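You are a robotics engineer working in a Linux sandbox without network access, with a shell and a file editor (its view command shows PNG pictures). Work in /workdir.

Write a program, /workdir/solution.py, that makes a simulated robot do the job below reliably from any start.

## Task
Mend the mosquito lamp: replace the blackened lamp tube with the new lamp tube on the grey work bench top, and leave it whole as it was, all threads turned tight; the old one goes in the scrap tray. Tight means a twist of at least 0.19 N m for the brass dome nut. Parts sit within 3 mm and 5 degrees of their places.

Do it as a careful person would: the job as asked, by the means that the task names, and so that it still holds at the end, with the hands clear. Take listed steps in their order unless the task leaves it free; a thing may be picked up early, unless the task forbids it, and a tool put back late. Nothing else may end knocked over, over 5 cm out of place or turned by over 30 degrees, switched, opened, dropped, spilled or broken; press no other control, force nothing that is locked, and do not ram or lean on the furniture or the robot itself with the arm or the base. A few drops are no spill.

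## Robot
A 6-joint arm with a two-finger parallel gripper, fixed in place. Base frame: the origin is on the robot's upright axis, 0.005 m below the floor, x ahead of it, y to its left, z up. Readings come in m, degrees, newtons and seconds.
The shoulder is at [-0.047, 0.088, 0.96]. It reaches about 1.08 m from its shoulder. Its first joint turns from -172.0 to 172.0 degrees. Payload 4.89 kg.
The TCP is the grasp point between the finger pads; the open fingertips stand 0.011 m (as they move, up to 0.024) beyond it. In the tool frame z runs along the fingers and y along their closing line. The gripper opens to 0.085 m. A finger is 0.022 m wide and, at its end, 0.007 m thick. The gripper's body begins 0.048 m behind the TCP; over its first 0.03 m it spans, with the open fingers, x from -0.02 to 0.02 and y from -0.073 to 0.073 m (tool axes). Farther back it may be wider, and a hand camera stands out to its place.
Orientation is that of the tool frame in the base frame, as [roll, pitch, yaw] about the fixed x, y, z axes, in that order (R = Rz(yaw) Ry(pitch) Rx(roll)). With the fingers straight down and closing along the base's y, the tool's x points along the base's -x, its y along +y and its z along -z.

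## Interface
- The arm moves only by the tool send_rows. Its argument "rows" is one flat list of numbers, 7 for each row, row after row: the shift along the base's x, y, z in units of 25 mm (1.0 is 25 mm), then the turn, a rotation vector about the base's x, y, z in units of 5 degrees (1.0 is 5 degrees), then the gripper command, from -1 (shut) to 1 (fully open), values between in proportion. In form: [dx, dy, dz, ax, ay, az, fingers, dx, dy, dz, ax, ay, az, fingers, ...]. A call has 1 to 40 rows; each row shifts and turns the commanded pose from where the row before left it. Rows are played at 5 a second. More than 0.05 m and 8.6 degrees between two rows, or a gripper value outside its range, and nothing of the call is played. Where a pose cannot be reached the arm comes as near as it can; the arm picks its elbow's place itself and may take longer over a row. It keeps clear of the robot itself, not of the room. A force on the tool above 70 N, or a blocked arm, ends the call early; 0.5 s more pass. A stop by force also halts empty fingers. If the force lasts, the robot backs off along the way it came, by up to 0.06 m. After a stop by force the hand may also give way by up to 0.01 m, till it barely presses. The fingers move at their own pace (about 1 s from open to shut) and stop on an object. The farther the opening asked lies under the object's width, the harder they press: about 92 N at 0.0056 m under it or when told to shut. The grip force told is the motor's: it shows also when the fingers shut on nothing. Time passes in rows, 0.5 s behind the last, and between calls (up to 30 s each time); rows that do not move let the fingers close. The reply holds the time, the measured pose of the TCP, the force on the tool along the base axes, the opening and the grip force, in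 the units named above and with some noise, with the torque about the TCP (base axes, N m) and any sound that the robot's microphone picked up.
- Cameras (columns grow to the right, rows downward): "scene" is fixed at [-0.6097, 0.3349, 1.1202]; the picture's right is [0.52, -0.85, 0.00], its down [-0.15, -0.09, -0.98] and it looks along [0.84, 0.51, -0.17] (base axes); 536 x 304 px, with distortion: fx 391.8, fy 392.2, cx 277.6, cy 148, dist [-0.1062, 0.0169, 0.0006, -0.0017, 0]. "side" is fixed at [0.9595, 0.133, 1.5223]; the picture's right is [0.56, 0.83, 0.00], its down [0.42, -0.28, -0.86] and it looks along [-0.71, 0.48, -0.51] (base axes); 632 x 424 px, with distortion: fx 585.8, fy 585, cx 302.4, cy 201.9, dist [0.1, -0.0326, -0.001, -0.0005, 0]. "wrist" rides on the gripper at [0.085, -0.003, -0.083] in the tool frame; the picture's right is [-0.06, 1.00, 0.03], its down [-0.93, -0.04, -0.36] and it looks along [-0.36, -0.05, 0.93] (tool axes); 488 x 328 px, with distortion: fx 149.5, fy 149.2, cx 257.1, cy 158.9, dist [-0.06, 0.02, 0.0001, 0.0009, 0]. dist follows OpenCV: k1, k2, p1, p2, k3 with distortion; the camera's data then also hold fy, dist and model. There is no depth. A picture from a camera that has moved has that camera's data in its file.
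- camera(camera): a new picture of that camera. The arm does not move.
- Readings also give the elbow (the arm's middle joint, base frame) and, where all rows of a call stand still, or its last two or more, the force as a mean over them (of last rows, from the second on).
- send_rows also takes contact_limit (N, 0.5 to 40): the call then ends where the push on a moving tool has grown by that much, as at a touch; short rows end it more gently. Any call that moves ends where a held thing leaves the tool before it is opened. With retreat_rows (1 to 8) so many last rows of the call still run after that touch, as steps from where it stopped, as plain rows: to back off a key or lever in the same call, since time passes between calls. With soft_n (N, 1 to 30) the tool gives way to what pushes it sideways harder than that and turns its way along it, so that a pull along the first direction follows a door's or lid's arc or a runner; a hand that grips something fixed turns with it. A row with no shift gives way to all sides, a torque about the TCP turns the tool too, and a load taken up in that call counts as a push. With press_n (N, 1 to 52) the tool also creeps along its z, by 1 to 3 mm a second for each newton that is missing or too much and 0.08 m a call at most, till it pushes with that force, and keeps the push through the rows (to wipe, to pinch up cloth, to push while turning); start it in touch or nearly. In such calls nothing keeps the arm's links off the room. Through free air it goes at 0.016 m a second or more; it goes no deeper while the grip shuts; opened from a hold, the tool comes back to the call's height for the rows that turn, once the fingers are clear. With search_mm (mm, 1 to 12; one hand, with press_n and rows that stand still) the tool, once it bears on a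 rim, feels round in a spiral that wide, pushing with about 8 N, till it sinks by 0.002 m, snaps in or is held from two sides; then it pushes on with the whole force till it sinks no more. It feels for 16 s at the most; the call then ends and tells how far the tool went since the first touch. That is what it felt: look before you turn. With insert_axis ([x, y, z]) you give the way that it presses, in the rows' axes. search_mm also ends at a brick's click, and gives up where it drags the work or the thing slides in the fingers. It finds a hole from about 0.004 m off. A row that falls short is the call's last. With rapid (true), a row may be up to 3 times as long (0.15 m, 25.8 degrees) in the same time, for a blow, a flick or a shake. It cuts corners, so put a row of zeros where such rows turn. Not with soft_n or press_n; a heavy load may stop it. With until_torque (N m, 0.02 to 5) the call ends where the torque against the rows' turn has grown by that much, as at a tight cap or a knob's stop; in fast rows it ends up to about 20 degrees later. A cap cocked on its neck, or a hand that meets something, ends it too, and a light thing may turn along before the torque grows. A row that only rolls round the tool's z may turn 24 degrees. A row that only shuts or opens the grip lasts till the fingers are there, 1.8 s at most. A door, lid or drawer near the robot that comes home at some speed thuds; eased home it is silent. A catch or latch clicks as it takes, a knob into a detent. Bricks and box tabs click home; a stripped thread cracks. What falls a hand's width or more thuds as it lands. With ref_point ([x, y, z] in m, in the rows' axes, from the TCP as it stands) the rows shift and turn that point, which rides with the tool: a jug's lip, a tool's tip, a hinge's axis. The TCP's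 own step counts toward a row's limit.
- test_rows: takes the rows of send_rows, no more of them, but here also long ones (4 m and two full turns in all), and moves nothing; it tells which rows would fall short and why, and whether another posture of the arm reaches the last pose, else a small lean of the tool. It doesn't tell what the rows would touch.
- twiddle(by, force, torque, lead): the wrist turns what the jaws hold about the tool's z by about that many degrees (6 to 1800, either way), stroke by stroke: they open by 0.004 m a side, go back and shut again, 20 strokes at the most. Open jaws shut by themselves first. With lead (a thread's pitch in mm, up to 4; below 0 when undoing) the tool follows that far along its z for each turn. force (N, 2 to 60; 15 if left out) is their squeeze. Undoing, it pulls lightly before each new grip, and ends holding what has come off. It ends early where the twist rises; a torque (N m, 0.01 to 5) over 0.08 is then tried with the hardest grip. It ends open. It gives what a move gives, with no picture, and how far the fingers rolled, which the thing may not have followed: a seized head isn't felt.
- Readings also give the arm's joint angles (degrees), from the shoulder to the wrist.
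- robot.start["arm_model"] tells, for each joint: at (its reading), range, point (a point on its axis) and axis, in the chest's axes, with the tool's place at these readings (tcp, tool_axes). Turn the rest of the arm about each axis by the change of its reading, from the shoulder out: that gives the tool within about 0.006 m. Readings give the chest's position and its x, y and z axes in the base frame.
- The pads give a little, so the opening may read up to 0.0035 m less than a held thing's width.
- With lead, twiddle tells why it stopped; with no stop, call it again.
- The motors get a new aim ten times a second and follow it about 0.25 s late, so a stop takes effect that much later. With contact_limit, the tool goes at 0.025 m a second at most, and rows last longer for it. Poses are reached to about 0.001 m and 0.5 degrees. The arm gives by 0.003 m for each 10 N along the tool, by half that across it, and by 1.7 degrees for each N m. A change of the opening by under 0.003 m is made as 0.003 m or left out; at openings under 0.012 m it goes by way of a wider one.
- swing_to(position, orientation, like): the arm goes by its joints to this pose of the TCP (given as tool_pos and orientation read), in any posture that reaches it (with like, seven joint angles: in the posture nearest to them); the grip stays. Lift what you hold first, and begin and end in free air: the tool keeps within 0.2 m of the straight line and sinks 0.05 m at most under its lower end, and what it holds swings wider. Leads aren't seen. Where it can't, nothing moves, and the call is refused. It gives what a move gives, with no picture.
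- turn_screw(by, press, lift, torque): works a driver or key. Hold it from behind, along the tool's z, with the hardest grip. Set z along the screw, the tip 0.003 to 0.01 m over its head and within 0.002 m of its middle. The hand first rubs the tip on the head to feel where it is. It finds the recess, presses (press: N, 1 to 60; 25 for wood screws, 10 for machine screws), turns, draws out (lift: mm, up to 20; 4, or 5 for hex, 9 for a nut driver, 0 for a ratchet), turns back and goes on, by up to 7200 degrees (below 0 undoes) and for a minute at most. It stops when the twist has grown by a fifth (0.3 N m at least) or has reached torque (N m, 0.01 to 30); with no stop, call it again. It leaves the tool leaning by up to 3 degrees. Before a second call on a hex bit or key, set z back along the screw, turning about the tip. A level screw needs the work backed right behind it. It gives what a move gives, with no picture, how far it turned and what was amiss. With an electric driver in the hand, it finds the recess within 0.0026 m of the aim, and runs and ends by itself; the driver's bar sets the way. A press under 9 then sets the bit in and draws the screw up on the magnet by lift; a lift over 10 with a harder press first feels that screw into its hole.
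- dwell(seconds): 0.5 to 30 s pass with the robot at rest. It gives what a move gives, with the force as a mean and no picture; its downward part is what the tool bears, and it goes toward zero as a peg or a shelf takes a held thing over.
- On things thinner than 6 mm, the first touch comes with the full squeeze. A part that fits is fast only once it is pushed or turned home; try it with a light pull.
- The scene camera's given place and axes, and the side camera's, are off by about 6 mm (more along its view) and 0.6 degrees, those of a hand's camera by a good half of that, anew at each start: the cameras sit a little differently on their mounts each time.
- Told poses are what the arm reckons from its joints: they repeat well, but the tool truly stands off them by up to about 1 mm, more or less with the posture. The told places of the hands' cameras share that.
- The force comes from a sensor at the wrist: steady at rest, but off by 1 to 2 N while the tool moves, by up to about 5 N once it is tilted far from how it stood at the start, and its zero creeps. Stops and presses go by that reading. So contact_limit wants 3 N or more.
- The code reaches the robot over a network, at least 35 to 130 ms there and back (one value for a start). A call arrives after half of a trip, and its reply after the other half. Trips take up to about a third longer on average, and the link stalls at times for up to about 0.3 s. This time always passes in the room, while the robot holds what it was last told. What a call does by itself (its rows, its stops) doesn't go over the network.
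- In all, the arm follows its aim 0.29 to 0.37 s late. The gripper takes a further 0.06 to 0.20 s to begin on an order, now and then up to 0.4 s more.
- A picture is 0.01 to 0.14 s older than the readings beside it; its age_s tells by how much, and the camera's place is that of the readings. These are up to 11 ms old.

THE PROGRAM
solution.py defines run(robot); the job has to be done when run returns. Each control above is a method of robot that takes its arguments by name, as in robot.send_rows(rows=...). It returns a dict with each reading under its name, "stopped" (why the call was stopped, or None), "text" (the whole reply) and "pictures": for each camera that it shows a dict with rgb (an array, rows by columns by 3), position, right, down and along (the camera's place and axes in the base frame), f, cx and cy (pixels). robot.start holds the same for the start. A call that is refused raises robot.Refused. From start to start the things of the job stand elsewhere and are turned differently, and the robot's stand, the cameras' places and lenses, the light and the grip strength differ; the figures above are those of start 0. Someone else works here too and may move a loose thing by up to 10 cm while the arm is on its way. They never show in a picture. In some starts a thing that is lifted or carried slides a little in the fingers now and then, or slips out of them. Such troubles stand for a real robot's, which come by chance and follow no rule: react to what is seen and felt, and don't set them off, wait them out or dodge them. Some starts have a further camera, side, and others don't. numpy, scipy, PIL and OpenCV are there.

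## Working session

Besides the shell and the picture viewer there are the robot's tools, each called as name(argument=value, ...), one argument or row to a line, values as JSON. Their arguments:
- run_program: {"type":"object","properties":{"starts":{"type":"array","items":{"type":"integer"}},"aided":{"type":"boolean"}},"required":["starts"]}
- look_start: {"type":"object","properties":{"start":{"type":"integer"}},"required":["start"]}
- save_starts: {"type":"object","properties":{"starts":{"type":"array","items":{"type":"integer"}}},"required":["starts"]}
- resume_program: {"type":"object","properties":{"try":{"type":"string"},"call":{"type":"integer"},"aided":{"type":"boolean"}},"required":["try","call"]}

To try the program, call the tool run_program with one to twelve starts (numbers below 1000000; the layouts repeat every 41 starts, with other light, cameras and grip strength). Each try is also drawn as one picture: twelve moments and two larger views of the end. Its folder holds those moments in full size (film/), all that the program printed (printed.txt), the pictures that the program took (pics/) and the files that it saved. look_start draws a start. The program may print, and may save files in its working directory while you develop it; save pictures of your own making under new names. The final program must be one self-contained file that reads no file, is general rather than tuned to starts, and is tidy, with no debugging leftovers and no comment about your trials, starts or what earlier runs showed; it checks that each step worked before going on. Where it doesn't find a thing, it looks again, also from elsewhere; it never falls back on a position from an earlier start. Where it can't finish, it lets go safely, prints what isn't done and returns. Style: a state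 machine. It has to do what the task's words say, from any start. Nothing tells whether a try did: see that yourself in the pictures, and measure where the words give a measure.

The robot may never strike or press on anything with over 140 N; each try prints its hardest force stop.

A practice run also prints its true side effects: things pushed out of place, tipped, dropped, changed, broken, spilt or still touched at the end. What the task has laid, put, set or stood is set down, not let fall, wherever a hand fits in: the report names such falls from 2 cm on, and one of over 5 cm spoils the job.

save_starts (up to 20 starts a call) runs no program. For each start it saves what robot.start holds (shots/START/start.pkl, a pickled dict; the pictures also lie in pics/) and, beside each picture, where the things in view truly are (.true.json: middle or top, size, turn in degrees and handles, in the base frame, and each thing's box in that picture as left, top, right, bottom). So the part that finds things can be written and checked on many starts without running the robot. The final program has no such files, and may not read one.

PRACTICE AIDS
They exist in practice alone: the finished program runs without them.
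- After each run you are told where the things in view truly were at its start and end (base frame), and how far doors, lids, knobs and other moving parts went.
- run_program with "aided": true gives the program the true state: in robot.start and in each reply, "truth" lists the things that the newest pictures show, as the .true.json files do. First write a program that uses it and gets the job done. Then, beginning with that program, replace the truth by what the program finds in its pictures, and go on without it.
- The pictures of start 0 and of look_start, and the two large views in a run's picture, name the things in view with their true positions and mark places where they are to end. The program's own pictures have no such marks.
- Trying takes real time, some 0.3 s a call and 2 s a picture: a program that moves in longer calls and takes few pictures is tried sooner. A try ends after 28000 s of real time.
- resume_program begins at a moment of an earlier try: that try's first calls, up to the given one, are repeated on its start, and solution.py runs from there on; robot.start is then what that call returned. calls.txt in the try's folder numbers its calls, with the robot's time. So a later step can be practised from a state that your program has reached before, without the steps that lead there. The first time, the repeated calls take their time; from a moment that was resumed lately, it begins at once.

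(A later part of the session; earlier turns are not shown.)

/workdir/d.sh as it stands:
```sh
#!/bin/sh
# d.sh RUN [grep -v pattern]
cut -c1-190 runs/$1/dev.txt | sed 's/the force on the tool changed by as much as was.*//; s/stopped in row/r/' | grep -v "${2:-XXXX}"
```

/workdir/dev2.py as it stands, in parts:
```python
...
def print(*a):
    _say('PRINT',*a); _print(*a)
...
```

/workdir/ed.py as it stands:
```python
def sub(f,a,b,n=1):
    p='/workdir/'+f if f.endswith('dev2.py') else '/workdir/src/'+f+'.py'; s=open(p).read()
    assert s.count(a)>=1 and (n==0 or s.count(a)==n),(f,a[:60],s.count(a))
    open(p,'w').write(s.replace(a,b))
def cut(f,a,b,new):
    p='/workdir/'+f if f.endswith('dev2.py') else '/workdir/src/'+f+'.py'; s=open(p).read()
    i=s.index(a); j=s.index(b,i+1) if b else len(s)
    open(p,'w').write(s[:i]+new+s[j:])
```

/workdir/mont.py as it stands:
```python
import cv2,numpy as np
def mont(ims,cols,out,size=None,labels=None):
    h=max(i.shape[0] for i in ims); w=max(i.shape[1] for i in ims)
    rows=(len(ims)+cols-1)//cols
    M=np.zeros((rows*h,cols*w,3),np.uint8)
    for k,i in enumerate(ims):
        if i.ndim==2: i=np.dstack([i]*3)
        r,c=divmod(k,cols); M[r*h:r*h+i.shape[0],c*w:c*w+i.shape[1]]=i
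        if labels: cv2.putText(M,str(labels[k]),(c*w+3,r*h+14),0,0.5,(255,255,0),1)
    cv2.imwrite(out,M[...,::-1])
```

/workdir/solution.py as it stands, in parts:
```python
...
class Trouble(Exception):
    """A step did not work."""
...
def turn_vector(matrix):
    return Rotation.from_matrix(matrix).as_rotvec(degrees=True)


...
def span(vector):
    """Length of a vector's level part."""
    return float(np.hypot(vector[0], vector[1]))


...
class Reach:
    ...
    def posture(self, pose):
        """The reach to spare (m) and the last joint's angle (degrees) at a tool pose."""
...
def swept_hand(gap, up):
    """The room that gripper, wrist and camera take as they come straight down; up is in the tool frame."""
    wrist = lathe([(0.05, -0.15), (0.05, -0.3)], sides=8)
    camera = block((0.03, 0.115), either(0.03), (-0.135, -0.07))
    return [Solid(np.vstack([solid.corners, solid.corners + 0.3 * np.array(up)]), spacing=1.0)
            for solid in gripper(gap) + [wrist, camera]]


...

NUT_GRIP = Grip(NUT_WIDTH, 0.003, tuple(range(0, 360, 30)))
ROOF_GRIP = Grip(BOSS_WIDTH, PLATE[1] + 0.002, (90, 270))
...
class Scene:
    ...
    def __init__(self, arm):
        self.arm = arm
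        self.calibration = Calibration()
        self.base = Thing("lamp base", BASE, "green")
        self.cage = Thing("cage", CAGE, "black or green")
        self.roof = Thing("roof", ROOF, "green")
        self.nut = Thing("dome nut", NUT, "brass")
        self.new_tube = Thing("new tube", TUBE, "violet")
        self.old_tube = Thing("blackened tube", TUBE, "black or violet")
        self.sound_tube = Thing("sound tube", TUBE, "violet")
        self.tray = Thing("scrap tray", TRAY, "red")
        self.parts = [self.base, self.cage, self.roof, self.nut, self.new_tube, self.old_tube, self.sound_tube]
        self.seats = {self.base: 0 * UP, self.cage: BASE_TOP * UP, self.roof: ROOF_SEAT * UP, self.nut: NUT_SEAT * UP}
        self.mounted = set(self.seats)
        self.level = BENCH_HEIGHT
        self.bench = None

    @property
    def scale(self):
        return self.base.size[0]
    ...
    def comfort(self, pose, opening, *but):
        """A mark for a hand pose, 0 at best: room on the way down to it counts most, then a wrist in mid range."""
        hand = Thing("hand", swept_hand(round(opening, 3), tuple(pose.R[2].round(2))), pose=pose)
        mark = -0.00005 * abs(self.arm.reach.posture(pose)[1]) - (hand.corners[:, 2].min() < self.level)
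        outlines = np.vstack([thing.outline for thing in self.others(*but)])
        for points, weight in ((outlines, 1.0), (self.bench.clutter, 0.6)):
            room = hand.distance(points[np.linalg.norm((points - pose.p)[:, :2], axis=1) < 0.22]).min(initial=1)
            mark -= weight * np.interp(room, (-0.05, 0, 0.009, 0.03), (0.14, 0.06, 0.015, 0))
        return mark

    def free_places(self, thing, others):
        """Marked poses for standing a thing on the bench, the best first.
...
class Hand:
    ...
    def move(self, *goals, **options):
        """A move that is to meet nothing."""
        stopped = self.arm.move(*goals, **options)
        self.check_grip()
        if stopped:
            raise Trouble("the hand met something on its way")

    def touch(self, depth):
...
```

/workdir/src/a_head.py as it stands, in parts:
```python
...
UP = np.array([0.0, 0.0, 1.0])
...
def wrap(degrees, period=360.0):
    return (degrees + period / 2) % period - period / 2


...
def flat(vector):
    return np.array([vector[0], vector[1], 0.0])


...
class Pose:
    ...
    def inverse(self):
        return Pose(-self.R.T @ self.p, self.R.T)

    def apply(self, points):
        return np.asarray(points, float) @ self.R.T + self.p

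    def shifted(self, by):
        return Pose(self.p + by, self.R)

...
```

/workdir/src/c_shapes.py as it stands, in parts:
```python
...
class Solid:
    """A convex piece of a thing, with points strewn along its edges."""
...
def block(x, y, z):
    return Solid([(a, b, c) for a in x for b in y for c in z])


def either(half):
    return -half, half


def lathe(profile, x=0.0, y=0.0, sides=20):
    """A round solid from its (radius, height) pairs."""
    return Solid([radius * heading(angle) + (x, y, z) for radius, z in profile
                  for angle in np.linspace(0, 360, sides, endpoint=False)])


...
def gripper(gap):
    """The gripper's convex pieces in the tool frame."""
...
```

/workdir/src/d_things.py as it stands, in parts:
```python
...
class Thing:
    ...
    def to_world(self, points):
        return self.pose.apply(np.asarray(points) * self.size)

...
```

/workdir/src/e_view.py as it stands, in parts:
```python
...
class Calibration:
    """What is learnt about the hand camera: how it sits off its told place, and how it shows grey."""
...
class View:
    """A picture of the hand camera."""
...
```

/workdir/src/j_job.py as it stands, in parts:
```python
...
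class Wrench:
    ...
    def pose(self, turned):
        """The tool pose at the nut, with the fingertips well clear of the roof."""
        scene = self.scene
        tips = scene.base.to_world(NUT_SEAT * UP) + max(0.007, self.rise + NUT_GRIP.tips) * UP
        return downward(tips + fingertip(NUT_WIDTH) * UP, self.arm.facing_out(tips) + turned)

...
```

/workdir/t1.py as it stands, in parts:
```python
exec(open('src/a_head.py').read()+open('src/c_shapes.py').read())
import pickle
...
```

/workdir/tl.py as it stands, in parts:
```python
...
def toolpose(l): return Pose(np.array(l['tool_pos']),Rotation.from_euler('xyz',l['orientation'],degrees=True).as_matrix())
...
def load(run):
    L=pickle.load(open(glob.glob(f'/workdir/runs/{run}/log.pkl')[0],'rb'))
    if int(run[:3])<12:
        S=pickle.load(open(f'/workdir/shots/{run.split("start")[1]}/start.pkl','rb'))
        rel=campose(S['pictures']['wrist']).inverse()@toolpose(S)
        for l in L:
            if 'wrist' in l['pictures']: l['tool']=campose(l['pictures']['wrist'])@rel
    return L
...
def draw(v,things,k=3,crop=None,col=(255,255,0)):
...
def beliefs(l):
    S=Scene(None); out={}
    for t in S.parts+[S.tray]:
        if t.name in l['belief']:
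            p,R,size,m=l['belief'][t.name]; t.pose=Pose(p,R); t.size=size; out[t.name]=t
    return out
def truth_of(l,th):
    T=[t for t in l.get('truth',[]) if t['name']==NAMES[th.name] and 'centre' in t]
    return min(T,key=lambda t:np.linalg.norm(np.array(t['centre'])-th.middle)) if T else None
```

```bash
cd /workdir && for s in 233 190 251 213 166 263; do echo == $s; ./d.sh 041_start$s | grep -A200 CROWDED | grep "CROWD\|take\|stop r\|PRINT\|confirm dome" | sed -n '1p;/CROWDED roof/,$p' | grep -B1 -A0 "CROWD\|take\|PRINT\|confirm" | grep -v '^--' | head -19 | cut -c1-130; done
```

```text
== 233
 580.4 #250 CROWDED dome nut [39.4 78.7 0.0] -5
 642.8 #274 CROWDED roof [-55.9 -128.5 0.0] -73
 652.1 #278   take cage mark -0 pitch 0
 691.7 #295       stop r 19: 
 712.4 #305   take roof mark -5 pitch 0
 723.3 #308 PRINT fit_roof: the roof is not where it was
 752.5 #323   take roof mark -11 pitch -10
 796.8 #338       stop r 24: 
 815.1 #345   take roof mark -8 pitch 0
 855.8 #364       stop r 37: 
 879.0 #374   take dome nut mark -12 pitch 0
 890.9 #377   confirm dome nut pic 81 0.73 0.73/0.86@0 0.40/0.81@8 d [0.3 0.2] 0.0 ERR[1.4 -0.1 -0.4] yaw 0.0 tilt 0.0/0
 892.1 #379       stop r 7: 
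 894.2 #379 PRINT fit_nut: the hand met something on its way
 915.8 #390   take dome nut mark -14 pitch 0
 926.2 #393   confirm dome nut pic 86 0.75 0.75/0.82@0 0.45/0.81@7 d [-3.6 1.8] 0.0 ERR[1.5 0.0 -0.4] yaw 0.0 tilt 0.0/0
 927.4 #395       stop r 7: 
 929.4 #395 PRINT fit_nut: the hand met something on its way
 950.8 #406   take dome nut mark -12 pitch 0
== 190
 648.8 #280 CROWDED dome nut [95.9 41.8 0.0] 25
 704.8 #302 CROWDED roof [-87.1 119.4 0.0] -81
 712.5 #306   take cage mark -1 pitch 0
 760.2 #328       stop r 8: it sank and bears again, or is held from two sides;  [-0.1, 0.0, 1.0] z 0.1234 
 780.2 #338   take roof mark -4 pitch 0
 820.2 #356       stop r 38: 
 843.9 #366   take dome nut mark -37 pitch 0
 858.7 #369   confirm dome nut pic 75 0.78 0.78/0.84@0 d [0.1 0.1] 0.0 ERR[-0.0 0.3 -0.6] yaw 0.0 tilt 0.0/0
 859.9 #371       stop r 9: 
 862.4 #371 PRINT fit_nut: the hand met something on its way
 884.2 #382   take dome nut mark -19 pitch -5
 896.4 #385   confirm dome nut pic 80 0.77 0.77/0.88@0 d [-0.1 0.0] 0.0 ERR[-0.1 0.2 -0.6] yaw 0.0 tilt 0.0/0
 897.7 #387       stop r 12: 
 900.6 #387 PRINT fit_nut: the hand met something on its way
 923.2 #398   take dome nut mark -20 pitch -5
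 935.2 #401   confirm dome nut pic 85 0.77 0.77/0.88@0 d [0.1 0.2] 0.0 ERR[0.3 0.3 -0.6] yaw 0.0 tilt 0.0/0
 936.5 #403       stop r 12: 
 939.5 #403 PRINT fit_nut: the hand met something on its way
 962.1 #414   take dome nut mark -19 pitch -5
== 251
 626.2 #274 CROWDED dome nut [-19.8 77.9 0.0] -28
 688.4 #298 CROWDED roof [64.0 -98.1 0.0] 23
 697.7 #302   take cage mark -2 pitch 0
 741.4 #322       stop r 20: 
 762.1 #332   take roof mark -16 pitch 0
 809.0 #353       stop r 36: 
 832.3 #363   take dome nut mark -14 pitch 0
 844.6 #366   confirm dome nut pic 69 0.68 0.70/0.98@0 0.40/0.90@8 d [-2.0 2.0] 0.0 ERR[-0.1 0.0 -1.0] yaw 0.0 tilt 0.0/0
 845.9 #368       stop r 9: 
 848.3 #368 PRINT fit_nut: the hand met something on its way
 870.1 #379   take dome nut mark -14 pitch 0
 880.9 #382   confirm dome nut pic 74 0.71 0.71/0.98@0 0.37/0.91@8 d [-0.2 0.9] 0.0 ERR[-0.2 0.1 -1.0] yaw 0.0 tilt 0.0/0
 882.1 #384       stop r 8: 
 884.4 #384 PRINT fit_nut: the hand met something on its way
 905.9 #395   take dome nut mark -14 pitch 0
 916.7 #398   confirm dome nut pic 79 0.68 0.68/0.98@0 0.39/0.90@8 d [0.0 -0.3] 0.0 ERR[-0.3 -0.2 -1.0] yaw 0.0 tilt 0.0/0
 918.0 #400       stop r 8: 
 920.2 #400 PRINT fit_nut: the hand met something on its way
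 941.7 #411   take dome nut mark -14 pitch 0
== 213
 622.1 #268 CROWDED dome nut [-0.2 -79.2 0.0] 25
 682.9 #289 CROWDED roof [9.6 94.3 0.0] -2
 691.6 #293   take cage mark -1 pitch 0
 737.1 #314       stop r 19: 
 757.5 #324   take roof mark -2 pitch 0
 796.7 #345       stop r 38: 
 820.1 #355   take dome nut mark -29 pitch 0
 833.1 #358   confirm dome nut pic 74 0.70 0.70/0.72@0 0.33/0.68@6 d [-3.3 2.4] 0.0 ERR[-0.5 1.0 -0.5] yaw 0.0 tilt 0.0/0
 834.4 #360       stop r 9: 
 836.7 #360 PRINT fit_nut: the hand met something on its way
 859.4 #371   take dome nut mark -32 pitch 0
 872.5 #374   confirm dome nut pic 79 0.71 0.71/0.80@0 d [0.6 0.2] 0.0 ERR[0.1 0.9 -0.5] yaw 0.0 tilt 0.0/0
 873.7 #376       stop r 9: 
 876.1 #376 PRINT fit_nut: the hand met something on its way
 898.9 #387   take dome nut mark -27 pitch -5
 911.4 #390   confirm dome nut pic 84 0.72 0.72/0.58@0 d [-3.0 2.3] 0.0 ERR[-0.1 0.7 -0.5] yaw 0.0 tilt 0.0/0
 945.4 #404       stop r 22: 
 956.0 #407   confirm dome nut pic 86 0.60 0.60/0.52@0 0.32/0.68@6 d [0.3 -0.0] 0.0 ERR[-1.0 0.4 -0.5] yaw 0.0 tilt 0.0/0
 962.9 #411   take dome nut mark -3 pitch 0
== 166
 603.1 #276 CROWDED dome nut [-84.0 -72.9 0.0] 69
 663.5 #300 CROWDED roof [14.0 -124.3 0.0] 78
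 671.0 #304   take cage mark -0 pitch 0
 712.2 #323       stop r 20: 
 732.1 #333   take roof mark -4 pitch 0
 769.4 #352       stop r 37: 
 792.2 #362   take dome nut mark -19 pitch 0
 807.1 #365   confirm dome nut pic 69 0.66 0.66/0.67@0 0.39/0.55@8 d [0.3 0.1] 0.0 ERR[0.3 0.2 -0.7] yaw 0.0 tilt 0.0/0
 808.2 #367       stop r 10: 
 810.8 #367 PRINT fit_nut: the hand met something on its way
 833.1 #378   take dome nut mark -19 pitch 0
 845.5 #381   confirm dome nut pic 74 0.68 0.68/0.65@0 0.37/0.53@8 d [-0.2 -0.0] 0.0 ERR[-0.2 0.0 -0.7] yaw 0.0 tilt 0.0/0
 846.6 #383       stop r 10: 
 849.1 #383 PRINT fit_nut: the hand met something on its way
 871.5 #394   take dome nut mark -20 pitch 0
 883.6 #397   confirm dome nut pic 79 0.64 0.64/0.68@0 0.34/0.57@8 d [-0.1 0.6] 0.0 ERR[-0.1 0.2 -0.7] yaw 0.0 tilt 0.0/0
 884.7 #399       stop r 10: 
 887.3 #399 PRINT fit_nut: the hand met something on its way
 909.4 #410   take dome nut mark -17 pitch 0
== 263
 627.0 #265 CROWDED dome nut [-95.4 -19.3 0.0] -40
 690.0 #289 CROWDED roof [78.3 -128.0 0.0] 76
 698.4 #293   take cage mark -1 pitch 0
 747.3 #316       stop r 21: 
 768.9 #326   take roof mark -4 pitch 0
 808.3 #344       stop r 38: 
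 833.8 #354   take dome nut mark -26 pitch -10
 847.2 #357   confirm dome nut pic 69 0.67 0.68/0.68@0 d [-0.7 0.1] 0.0 ERR[-0.5 -0.3 -0.6] yaw 0.0 tilt 0.0/0
 879.4 #371       stop r 23: 
 890.4 #374   confirm dome nut pic 71 0.48 0.49/0.48@0 d [-0.3 -0.4] 0.0 ERR[0.7 -0.7 -0.6] yaw 0.0 tilt 0.0/0
 897.9 #378   take dome nut mark -2 pitch 0
 909.8 #381   confirm dome nut pic 74 0.68 0.68/0.98@0 0.32/0.73@9 d [0.6 0.0] 0.0 ERR[0.4 -0.4 -0.6] yaw 0.0 tilt 0.0/0
 938.8 #398       stop r 12: 
 949.2 #404   confirm dome nut pic 78 0.69 0.69/0.98@0 d [-0.6 -0.2] 0.0 ERR[-0.7 -0.1 0.5] yaw 0.0 tilt 0.0/0
1216.0 #529       stop r 3: the torque grew by the amount asked; the commanded p [0.8, 0.8, 2.4] z 0.1772 
1229.5 #537   confirm dome nut pic 86 0.63 0.63/0.57@0 d [-0.1 -0.5] 0.0 ERR[-0.2 -0.3 0.6] yaw 0.0 tilt 0.0/0
1233.1 #538 PRINT The lamp is mended; its nut took a twist of 0.30 N m.
```

```bash
cd /workdir && ls runs/041_start251/film | head -20; cat > t46.py <<'E'
from tl import *
S=pickle.load(open('shots/0/start.pkl','rb'))
ims=[]
for s in (0,1,2,3,5,8):
  S=pickle.load(open(f'shots/{s}/start.pkl','rb'))
  for c in ('side','scene'):
    if c not in S['pictures'] or (c=='scene' and s>1): continue
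    v=View(S['pictures'][c],toolpose(S),0.085,Calibration())
    h=Thing('h',gripper(0.085)+[lathe([(0.05,-0.15),(0.05,-0.3)],sides=8),block((0.03,0.115),either(0.03),(-0.135,-0.07))],pose=toolpose(S))
    h.solids=[Solid(so.corners) for so in h.solids]
    k=1.7 if c=='side' else 2.6
    for T in ([],[h]): ims.append(cv2.resize(draw(v,T,k,(h.to_world(-0.12*UP),400/k,480/k),col=(0,255,255)),(400,480)))
mont(ims[:8],4,'v/a.png')
for run,i,row in (('041_start233',81,7),('041_start190',75,9),('041_start190',80,12),('041_start251',74,8),('041_start213',74,9),('041_start166',69,10),('040_start173',74,8),('041_start213',84,20),('041_start263',69,20)):
    l=load(run)[i]; B=beliefs(l); T=toolpose(l); t=np.array(truth_of(l,B['dome nut'])['centre'])
    T=T.shifted(flat(t-B['dome nut'].middle)-(row*0.002-0.004)*UP)
    P=T.inverse().apply(B['roof'].outline); P=P[P[:,2]<P[np.argmin(np.hypot(*P.T[:2])),2]+0.01]; r=np.hypot(*P.T[:2]); print(run,i,'nearest',(P[np.argmin(r+0.1*P[:,2])]*1e3).round(),'r %.0f'%(r.min()*1e3),'rel yaw %.0f'%wrap(T.yaw-B['roof'].pose.yaw))
E
python t46.py
```

```text
00_0s.png
01_64s.png
02_96s.png
03_142s.png
04_201s.png
05_279s.png
06_349s.png
07_482s.png
08_670s.png
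09_874s.png
10_969s.png
11_1034s.png
041_start233 81 nearest [-52.   4. -85.] r 53 rel yaw 85
041_start190 75 nearest [-41.  -4. -85.] r 41 rel yaw 24
041_start190 80 nearest [-49.   9. -87.] r 49 rel yaw 7
041_start251 74 nearest [-49.  -3. -84.] r 49 rel yaw 93
041_start213 74 nearest [-49.   5. -86.] r 49 rel yaw -96
041_start166 69 nearest [-49.  16. -86.] r 52 rel yaw -141
040_start173 74 nearest [-40.  -5. -80.] r 40 rel yaw -165
041_start213 84 nearest [ -56.   17. -103.] r 59 rel yaw -108
041_start263 69 nearest [-56.  11. -89.] r 57 rel yaw 169
```

View /workdir/v/a.png

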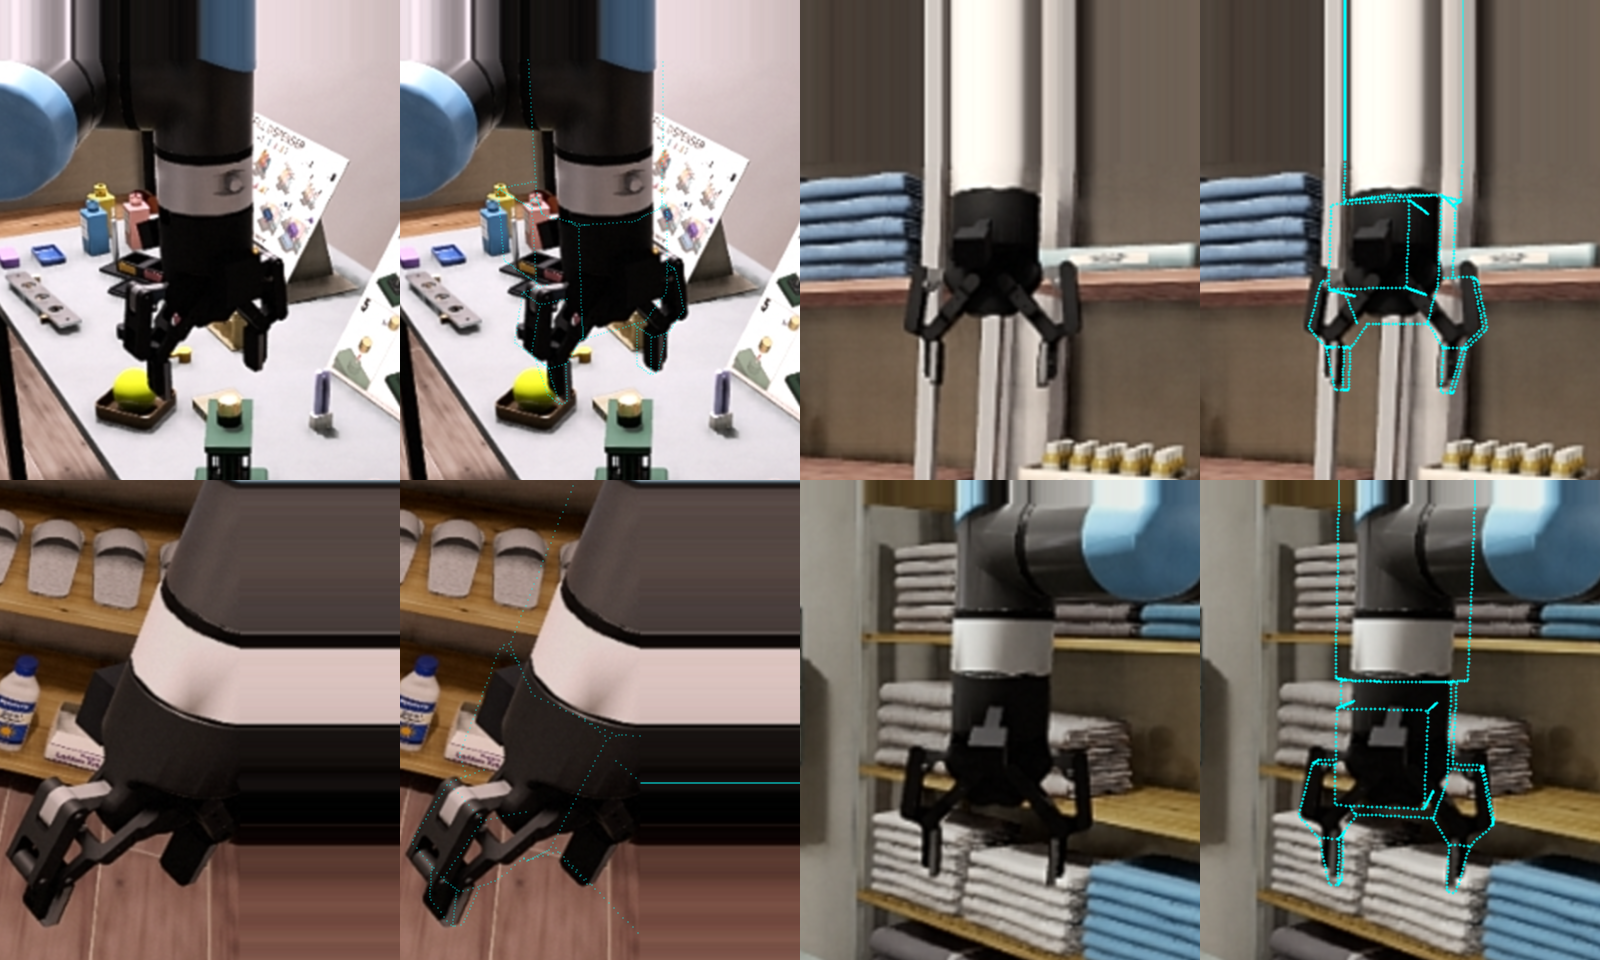

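```bash
cd /workdir && python - <<'E'
from ed import *
sub('c_shapes',"wrist = lathe([(0.05, -0.15), (0.05, -0.3)], sides=8)","wrist = lathe([(0.059, -0.078), (0.059, -0.3)], sides=12)")
E
python t44.py '040_*' '039_*' '031_*' '041_*'; cat src/*.py dev2.py dev4.py > solution.py; python -c "import solution"; ./d.sh 041_start213 | grep -A22 "STATE fit_nut" | grep "recognise dome\|confirm dome" | head -8;  ./d.sh 041_start233 | grep -A12 "STATE fit_roof" | head -30
```

```text
040_start173 dome nut DETOUR direct -87 (30/-17) leaning -23 (30/13 pitch -20 w 27) 0.5s
031_start29 dome nut  direct -21 (30/9) leaning -10 (30/30 pitch -15 w 27) 0.6s
041_start166 dome nut DETOUR direct -69 (30/-5) leaning -24 (30/11 pitch -10 w 27) 0.8s
041_start190 dome nut DETOUR direct -86 (30/-16) leaning -26 (26/9 pitch -15 w 27) 0.5s
041_start213 dome nut DETOUR direct -74 (30/-7) leaning -47 (30/4 pitch -10 w 27) 0.8s
041_start233 dome nut DETOUR direct -70 (30/-6) leaning -16 (30/16 pitch -15 w 27) 0.6s
041_start251 roof  direct -26 (9/16) leaning -14 (25/15 pitch 0 w 31) 0.6s
041_start251 dome nut DETOUR direct -72 (30/-7) leaning -16 (30/16 pitch -15 w 27) 0.6s
041_start263 dome nut DETOUR direct -90 (30/-18) leaning -35 (30/7 pitch -20 w 27) 0.6s
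 820.1 #355   recognise dome nut pic 73 2 0.50/0.61@0 0.50/0.61@0 0.23/0.02@173 0.22/0.53@168 ERR[2.8 -1.5 -0.5] yaw 0.0 tilt 0.0/0
 833.1 #358   confirm dome nut pic 74 0.70 0.70/0.72@0 0.33/0.68@6 d [-3.3 2.4] 0.0 ERR[-0.5 1.0 -0.5] yaw 0.0 tilt 0.0/0
 859.4 #371   recognise dome nut pic 78 2 0.61/0.53@0 0.49/0.62@4 0.25/0.01@172 0.21/0.87@109 ERR[-0.5 0.6 -0.5] yaw 0.0 tilt 0.0/0
 872.5 #374   confirm dome nut pic 79 0.71 0.71/0.80@0 d [0.6 0.2] 0.0 ERR[0.1 0.9 -0.5] yaw 0.0 tilt 0.0/0
 898.9 #387   recognise dome nut pic 83 2 0.47/0.60@0 0.45/0.61@0 0.26/0.01@173 0.21/0.83@110 ERR[2.9 -1.6 -0.5] yaw 0.0 tilt 0.0/0
 911.4 #390   confirm dome nut pic 84 0.72 0.72/0.58@0 d [-3.0 2.3] 0.0 ERR[-0.1 0.7 -0.5] yaw 0.0 tilt 0.0/0
 956.0 #407   confirm dome nut pic 86 0.60 0.60/0.52@0 0.32/0.68@6 d [0.3 -0.0] 0.0 ERR[-1.0 0.4 -0.5] yaw 0.0 tilt 0.0/0
 962.9 #411   recognise dome nut pic 88 2 0.65/0.46@0 0.30/0.96@71 0.16/0.00@282 ERR[-1.1 0.1 -0.5] yaw 0.0 tilt 0.0/0
 704.2 #301 STATE fit_roof
 712.4 #305   recognise roof pic 61 2 0.78/0.99@0 0.42/0.75@26 0.41/0.38@192 0.39/0.76@21 ERR[1.0 -1.2 0.3] yaw -0.5 tilt 0.0/0
 712.4 #305   take roof mark -5 pitch 0
 723.3 #308   confirm roof pic 62 0.18 0.41/0.23@0 0.36/0.03@20 FAILED ERR[-32.0 -34.2 0.3] yaw -0.5 tilt 0.0/0
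 723.3 #308 PRINT fit_roof: the roof is not where it was
 723.3 #308 STATE recover
 737.1 #315   recognise lamp base pic 64 2 0.72/0.38@0 0.46/0.53@31 0.42/0.49@32 0.40/0.47@33 ERR[1.7 -0.3 0.0] yaw -0.0 tilt 0.0/0
 737.1 #315 STATE fit_roof
 745.6 #319   recognise roof pic 66 2 0.81/1.00@0 0.42/0.37@227 0.41/0.78@19 0.39/0.75@18 ERR[1.0 -1.7 0.3] yaw -0.6 tilt 0.0/0
 752.5 #323   recognise roof pic 68 2 0.81/0.99@0 0.40/0.75@23 0.39/0.74@19 0.39/0.75@30 ERR[1.0 -1.5 0.3] yaw -0.6 tilt 0.0/0
 752.5 #323   take roof mark -11 pitch -10
 765.9 #326   confirm roof pic 69 0.78 0.78/0.99@0 0.35/0.73@23 d [1.0 0.4] 0.3 ERR[2.0 -1.1 0.3] yaw -0.4 tilt 0.0/0
 775.7 #331   close roof gap-w -0.1 31.8 [0.42 0.19 0.77] j6 83
 788.7 #336   study roof pic 70 0.61 0.64 0.64 0.64 0.21 0.21 0.21 0.21 ERR[1.3 0.2 0.1] yaw 0.2 tilt 0.1/0 
 796.8 #338       stop r 24: 
 802.2 #338     touch True bottom -0.1
 807.4 #341   confirm roof pic 71 0.74 0.74/0.91@0 0.44/0.73@19 d [-0.2 -0.2] 1.1 ERR[1.5 0.5 0.3] yaw -0.2 tilt 0.0/0
 815.1 #345   recognise roof pic 73 2 0.72/0.85@0 0.42/0.69@19 0.37/0.63@228 0.35/0.62@24 ERR[0.9 -0.0 0.3] yaw -0.5 tilt 0.0/0
 815.1 #345   take roof mark -8 pitch 0
 826.9 #348   confirm roof pic 74 0.82 0.82/0.99@0 0.48/0.74@19 d [1.0 0.3] 0.0 ERR[1.8 0.3 0.3] yaw -0.5 tilt 0.0/0
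```

```bash
cd /workdir && python - <<'E'
from ed import *
sub('d_things',"tuple(range(0, 360, 30))","tuple(range(0, 360, 15))")
sub('h_scene','''        self.bench = None

''','''        self.bench = None
        self.bumps = []

''')
sub('h_scene','''        """A mark for a hand pose, 0 at best: room on the way down to it counts most, then a wrist in mid range."""
''','''        """A mark for a hand pose, 0 at best: room on the way down to it counts most, then a wrist in mid range.

        It also counts against a pose if the hand has met something there in much the same posture."""
''')
sub('h_scene','''(0.14, 0.06, 0.015, 0))
        return mark
''','''(0.14, 0.06, 0.015, 0))
        return mark - 0.04 * sum(span(bump.p - pose.p) < 0.02 and np.linalg.norm(turn_vector(bump.R.T @ pose.R)) < 18
                                 for bump in self.bumps)
''')
sub('i_hand','''        if stopped:
            raise Trouble("the hand met''','''        if stopped:
            self.scene.bumps.append(self.arm.pose)
            raise Trouble("the hand met''')
E
python t44.py '040_*' '041_*'; cat src/*.py dev2.py dev4.py > solution.py; python -c "import solution"
```

```text
040_start173 dome nut DETOUR direct -86 (30/-16) leaning -23 (30/13 pitch -20 w 27) 1.1s
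041_start166 dome nut DETOUR direct -69 (30/-5) leaning -24 (30/11 pitch -10 w 27) 1.3s
041_start190 dome nut DETOUR direct -86 (30/-16) leaning -26 (26/9 pitch -15 w 27) 0.8s
041_start213 dome nut DETOUR direct -72 (30/-6) leaning -31 (16/9 pitch -10 w 27) 1.6s
041_start233 dome nut DETOUR direct -69 (30/-6) leaning -16 (30/16 pitch -15 w 27) 1.1s
041_start251 roof  direct -26 (9/16) leaning -10 (30/17 pitch 0 w 31) 1.1s
041_start251 dome nut DETOUR direct -71 (30/-7) leaning -16 (30/16 pitch -15 w 27) 1.3s
041_start263 dome nut DETOUR direct -90 (30/-18) leaning -26 (30/11 pitch -20 w 27) 1.2s
```

run_program(
  starts=[233,190,251,213,166,252,270],
  aided=true,
)

```text
start 233: the program ran to its end; ended at 1168 s after 521 calls; force stops 0; side effects: none; picture: runs/042_start233/film.png
truly, at the start (base frame, m): mosquito lamp base middle [0.246, 0.645, 0.83], turned -41.0 degrees; lamp tube middle [0.074, 0.804, 0.797], turned -51.0 degrees; lamp tube middle [0.229, 0.66, 0.817], turned -41.0 degrees; lamp cage middle [0.246, 0.645, 0.824], turned -41.0 degrees; lamp roof middle [0.246, 0.645, 0.886], turned -41.0 degrees; brass dome nut middle [0.246, 0.645, 0.91], turned 42.0 degrees; blackened lamp tube middle [0.264, 0.63, 0.817], turned -41.0 degrees; scrap tray top [0.273, 0.804, 0.752], turned 119.0 degrees
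truly, at the end (base frame, m): mosquito lamp base middle [0.247, 0.645, 0.83], turned -41.0 degrees; lamp tube middle [0.264, 0.63, 0.817], turned -41.0 degrees; lamp tube middle [0.229, 0.66, 0.817], turned -41.0 degrees; lamp cage middle [0.247, 0.645, 0.824], turned -41.0 degrees; lamp roof middle [0.247, 0.645, 0.886], turned -41.0 degrees; brass dome nut middle [0.247, 0.645, 0.909], turned 1.0 degrees; blackened lamp tube middle [0.276, 0.798, 0.76], turned 119.0 degrees; scrap tray top [0.273, 0.804, 0.752], turned 119.0 degrees; scrap tray middle [0.273, 0.804, 0.762], turned 119.0 degrees
The lamp is mended; its nut took a twist of 0.30 N m.

start 190: the program ran to its end; ended at 1149 s after 579 calls; force stops 0; side effects: mz nut on the floor; picture: runs/042_start190/film.png
truly, at the start (base frame, m): mosquito lamp base middle [0.615, 0.68, 0.82], turned -67.0 degrees; lamp tube middle [0.482, 0.891, 0.788], turned 64.0 degrees; lamp tube middle [0.606, 0.701, 0.807], turned -67.0 degrees; lamp cage middle [0.615, 0.68, 0.814], turned -67.0 degrees; lamp roof middle [0.615, 0.68, 0.875], turned -67.0 degrees; brass dome nut middle [0.615, 0.68, 0.898], turned -134.0 degrees; blackened lamp tube middle [0.624, 0.659, 0.807], turned -67.0 degrees; scrap tray top [0.77, 0.601, 0.743], turned -34.0 degrees
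truly, at the end (base frame, m): mosquito lamp base middle [0.615, 0.68, 0.82], turned -67.0 degrees; lamp tube middle [0.623, 0.659, 0.807], turned 114.0 degrees; lamp tube middle [0.606, 0.701, 0.807], turned -67.0 degrees; lamp cage middle [0.614, 0.68, 0.814], turned -66.0 degrees; lamp roof middle [0.615, 0.681, 0.875], turned -67.0 degrees; brass dome nut middle [-0.83, 0.915, 0.013], turned 173.0 degrees; blackened lamp tube middle [0.768, 0.601, 0.75], turned 147.0 degrees; scrap tray top [0.773, 0.599, 0.743], turned -34.0 degrees; scrap tray middle [0.773, 0.599, 0.753], turned -34.0 degrees
remove_nut: the dome nut slipped out
remove_nut: the dome nut is not to be found
fit_cage: the dome nut is not to be found
fit_nut: the dome nut is not to be found
fit_nut: the dome nut is not to be found
fit_nut: the dome nut is not to be found
fit_nut: the dome nut is not to be found
fit_nut: the dome nut is not to be found
fit_nut: the dome nut is not to be found
Not done: the dome nut is not on the lamp; the dome nut is not tightened

start 251: the program ran to its end; ended at 1269 s after 571 calls; force stops 0; side effects: none; picture: runs/042_start251/film.png
truly, at the start (base frame, m): mosquito lamp base middle [0.415, 0.675, 0.819], turned -19.0 degrees; lamp tube middle [0.323, 0.791, 0.787], turned -130.0 degrees; lamp tube middle [0.394, 0.682, 0.806], turned -19.0 degrees; lamp cage middle [0.415, 0.675, 0.813], turned -19.0 degrees; lamp roof middle [0.415, 0.675, 0.874], turned -19.0 degrees; brass dome nut middle [0.415, 0.675, 0.896], turned -19.0 degrees; blackened lamp tube middle [0.436, 0.667, 0.806], turned -19.0 degrees; scrap tray top [0.581, 0.564, 0.743], turned -51.0 degrees; tennis ball middle [0.166, 0.769, 0.776], turned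 -14.0 degrees; brown lost property dish middle [0.166, 0.769, 0.751], turned -14.0 degrees; thumb nut middle [0.048, 0.813, 0.749], turned -31.0 degrees; yellow pump head middle [0.178, 0.863, 0.749], turned -60.0 degrees; teal pump head middle [0.08, 0.88, 0.749], turned -1.0 degrees
truly, at the end (base frame, m): mosquito lamp base middle [0.415, 0.675, 0.819], turned -19.0 degrees; lamp tube middle [0.436, 0.667, 0.806], turned -18.0 degrees; lamp tube middle [0.394, 0.682, 0.806], turned -19.0 degrees; lamp cage middle [0.415, 0.675, 0.813], turned -19.0 degrees; lamp roof middle [0.415, 0.675, 0.874], turned -19.0 degrees; brass dome nut middle [0.415, 0.675, 0.896], turned 53.0 degrees; blackened lamp tube middle [0.585, 0.557, 0.75], turned 129.0 degrees; scrap tray top [0.581, 0.564, 0.743], turned -51.0 degrees; lamp leaflet middle [0.542, 0.896, 0.867], turned -51.0 degrees; scrap tray middle [0.581, 0.564, 0.754], turned -51.0 degrees; tennis ball middle [0.166, 0.769, 0.776], turned -14.0 degrees; brown lost property dish middle [0.166, 0.769, 0.751], turned -14.0 degrees; yellow pump head middle [0.178, 0.863, 0.749], turned -60.0 degrees; pink pump middle [0.184, 0.966, 0.798], turned -37.0 degrees
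The lamp is mended; its nut took a twist of 0.30 N m.

start 213: the program ran to its end; ended at 1220 s after 550 calls; force stops 0; side effects: none; picture: runs/042_start213/film.png
truly, at the start (base frame, m): mosquito lamp base middle [0.368, 0.547, 0.816], turned -74.0 degrees; lamp tube middle [0.265, 0.691, 0.784], turned -174.0 degrees; lamp tube middle [0.362, 0.569, 0.803], turned -74.0 degrees; lamp cage middle [0.368, 0.547, 0.81], turned -74.0 degrees; lamp roof middle [0.368, 0.547, 0.871], turned -74.0 degrees; brass dome nut middle [0.368, 0.547, 0.893], turned -74.0 degrees; blackened lamp tube middle [0.374, 0.526, 0.803], turned -74.0 degrees; scrap tray top [0.485, 0.436, 0.74], turned -113.0 degrees
truly, at the end (base frame, m): mosquito lamp base middle [0.369, 0.548, 0.816], turned -71.0 degrees; lamp tube middle [0.377, 0.527, 0.803], turned -71.0 degrees; lamp tube middle [0.362, 0.569, 0.803], turned -71.0 degrees; lamp cage middle [0.37, 0.547, 0.81], turned -71.0 degrees; lamp roof middle [0.368, 0.548, 0.871], turned -71.0 degrees; brass dome nut middle [0.369, 0.548, 0.893], turned -172.0 degrees; blackened lamp tube middle [0.488, 0.44, 0.747], turned 67.0 degrees; scrap tray top [0.485, 0.436, 0.74], turned -113.0 degrees; lamp leaflet middle [0.553, 0.725, 0.862], turned -26.0 degrees; tennis ball middle [0.192, 0.639, 0.773], turned -62.0 degrees; scrap tray middle [0.485, 0.436, 0.75], turned -113.0 degrees; brown lost property dish middle [0.192, 0.639, 0.748], turned -62.0 degrees; pink pump middle [0.234, 0.885, 0.797], turned -40.0 degrees; yellow pump head middle [0.189, 0.795, 0.747], turned -18.0 degrees
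The lamp is mended; its nut took a twist of 0.30 N m.

start 166: the program ran to its end; ended at 1491 s after 657 calls; force stops 0; side effects: none; picture: runs/042_start166/film.png
truly, at the start (base frame, m): mosquito lamp base middle [0.129, 0.628, 0.819], turned -8.0 degrees; lamp tube middle [0.188, 0.722, 0.788], turned -169.0 degrees; lamp tube middle [0.107, 0.631, 0.807], turned -8.0 degrees; lamp cage middle [0.129, 0.628, 0.814], turned -8.0 degrees; lamp roof middle [0.129, 0.628, 0.874], turned -8.0 degrees; brass dome nut middle [0.129, 0.628, 0.896], turned -8.0 degrees; blackened lamp tube middle [0.151, 0.625, 0.807], turned -8.0 degrees; scrap tray top [0.28, 0.775, 0.744], turned -21.0 degrees
truly, at the end (base frame, m): mosquito lamp base middle [0.129, 0.629, 0.819], turned -7.0 degrees; lamp tube middle [0.151, 0.626, 0.807], turned -7.0 degrees; lamp tube middle [0.107, 0.632, 0.807], turned -7.0 degrees; lamp cage middle [0.128, 0.629, 0.814], turned -8.0 degrees; lamp roof middle [0.129, 0.628, 0.874], turned -6.0 degrees; brass dome nut middle [0.129, 0.629, 0.896], turned -6.0 degrees; blackened lamp tube middle [0.278, 0.775, 0.751], turned -21.0 degrees; scrap tray top [0.28, 0.775, 0.744], turned -21.0 degrees; scrap tray middle [0.28, 0.775, 0.753], turned -21.0 degrees
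fit_new_tube: the new tube did not go into its seat
The lamp is mended; its nut took a twist of 0.30 N m.

start 252: the program ran to its end; ended at 1133 s after 515 calls; force stops 0; side effects: none; picture: runs/042_start252/film.png
truly, at the start (base frame, m): mosquito lamp base middle [0.315, 0.668, 0.824], turned -28.0 degrees; lamp tube middle [0.195, 0.904, 0.792], turned -124.0 degrees; lamp tube middle [0.295, 0.678, 0.811], turned -28.0 degrees; lamp cage middle [0.315, 0.668, 0.818], turned -28.0 degrees; lamp roof middle [0.315, 0.668, 0.879], turned -28.0 degrees; brass dome nut middle [0.315, 0.668, 0.903], turned -50.0 degrees; blackened lamp tube middle [0.335, 0.657, 0.811], turned -28.0 degrees; scrap tray top [0.352, 0.842, 0.748], turned -10.0 degrees
truly, at the end (base frame, m): mosquito lamp base middle [0.315, 0.667, 0.824], turned -28.0 degrees; lamp tube middle [0.334, 0.657, 0.811], turned -27.0 degrees; lamp tube middle [0.295, 0.678, 0.811], turned -28.0 degrees; lamp cage middle [0.315, 0.668, 0.818], turned -27.0 degrees; lamp roof middle [0.315, 0.668, 0.879], turned -24.0 degrees; brass dome nut middle [0.315, 0.667, 0.901], turned 71.0 degrees; blackened lamp tube middle [0.35, 0.843, 0.755], turned -7.0 degrees; scrap tray top [0.353, 0.841, 0.748], turned -10.0 degrees; scrap tray middle [0.353, 0.841, 0.758], turned -10.0 degrees
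The lamp is mended; its nut took a twist of 0.30 N m.

start 270: the program ran to its end; ended at 1240 s after 563 calls; force stops 0; side effects: none; picture: runs/042_start270/film.png
truly, at the start (base frame, m): mosquito lamp base middle [0.37, 0.48, 0.826], turned -43.0 degrees; lamp tube middle [0.457, 0.385, 0.795], turned -115.0 degrees; lamp tube middle [0.354, 0.495, 0.814], turned -43.0 degrees; lamp cage middle [0.37, 0.48, 0.821], turned -43.0 degrees; lamp roof middle [0.37, 0.48, 0.88], turned -43.0 degrees; brass dome nut middle [0.37, 0.48, 0.903], turned 137.0 degrees; blackened lamp tube middle [0.386, 0.465, 0.814], turned -43.0 degrees; scrap tray top [0.593, 0.428, 0.752], turned 54.0 degrees; tennis ball middle [0.275, 0.604, 0.786], turned -32.0 degrees; thumb nut middle [0.173, 0.697, 0.76], turned -41.0 degrees; brown lost property dish middle [0.275, 0.604, 0.761], turned -32.0 degrees; yellow pump head middle [0.262, 0.726, 0.76], turned 0.0 degrees
truly, at the end (base frame, m): mosquito lamp base middle [0.369, 0.48, 0.826], turned -43.0 degrees; lamp tube middle [0.386, 0.465, 0.814], turned -43.0 degrees; lamp tube middle [0.353, 0.495, 0.814], turned -43.0 degrees; lamp cage middle [0.369, 0.48, 0.821], turned -43.0 degrees; lamp roof middle [0.369, 0.48, 0.88], turned -42.0 degrees; brass dome nut middle [0.369, 0.48, 0.902], turned -97.0 degrees; blackened lamp tube middle [0.596, 0.429, 0.759], turned -125.0 degrees; scrap tray top [0.591, 0.426, 0.752], turned 54.0 degrees; tennis ball middle [0.275, 0.604, 0.786], turned -32.0 degrees; brown lost property dish middle [0.275, 0.604, 0.761], turned -32.0 degrees; scrap tray middle [0.591, 0.426, 0.762], turned 54.0 degrees; yellow pump head middle [0.262, 0.726,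 0.76], turned 0.0 degrees; pink pump middle [0.353, 0.833, 0.812], turned -42.0 degrees; thumb nut middle [0.173, 0.697, 0.76], turned -41.0 degrees
The lamp is mended; its nut took a twist of 0.30 N m.
```

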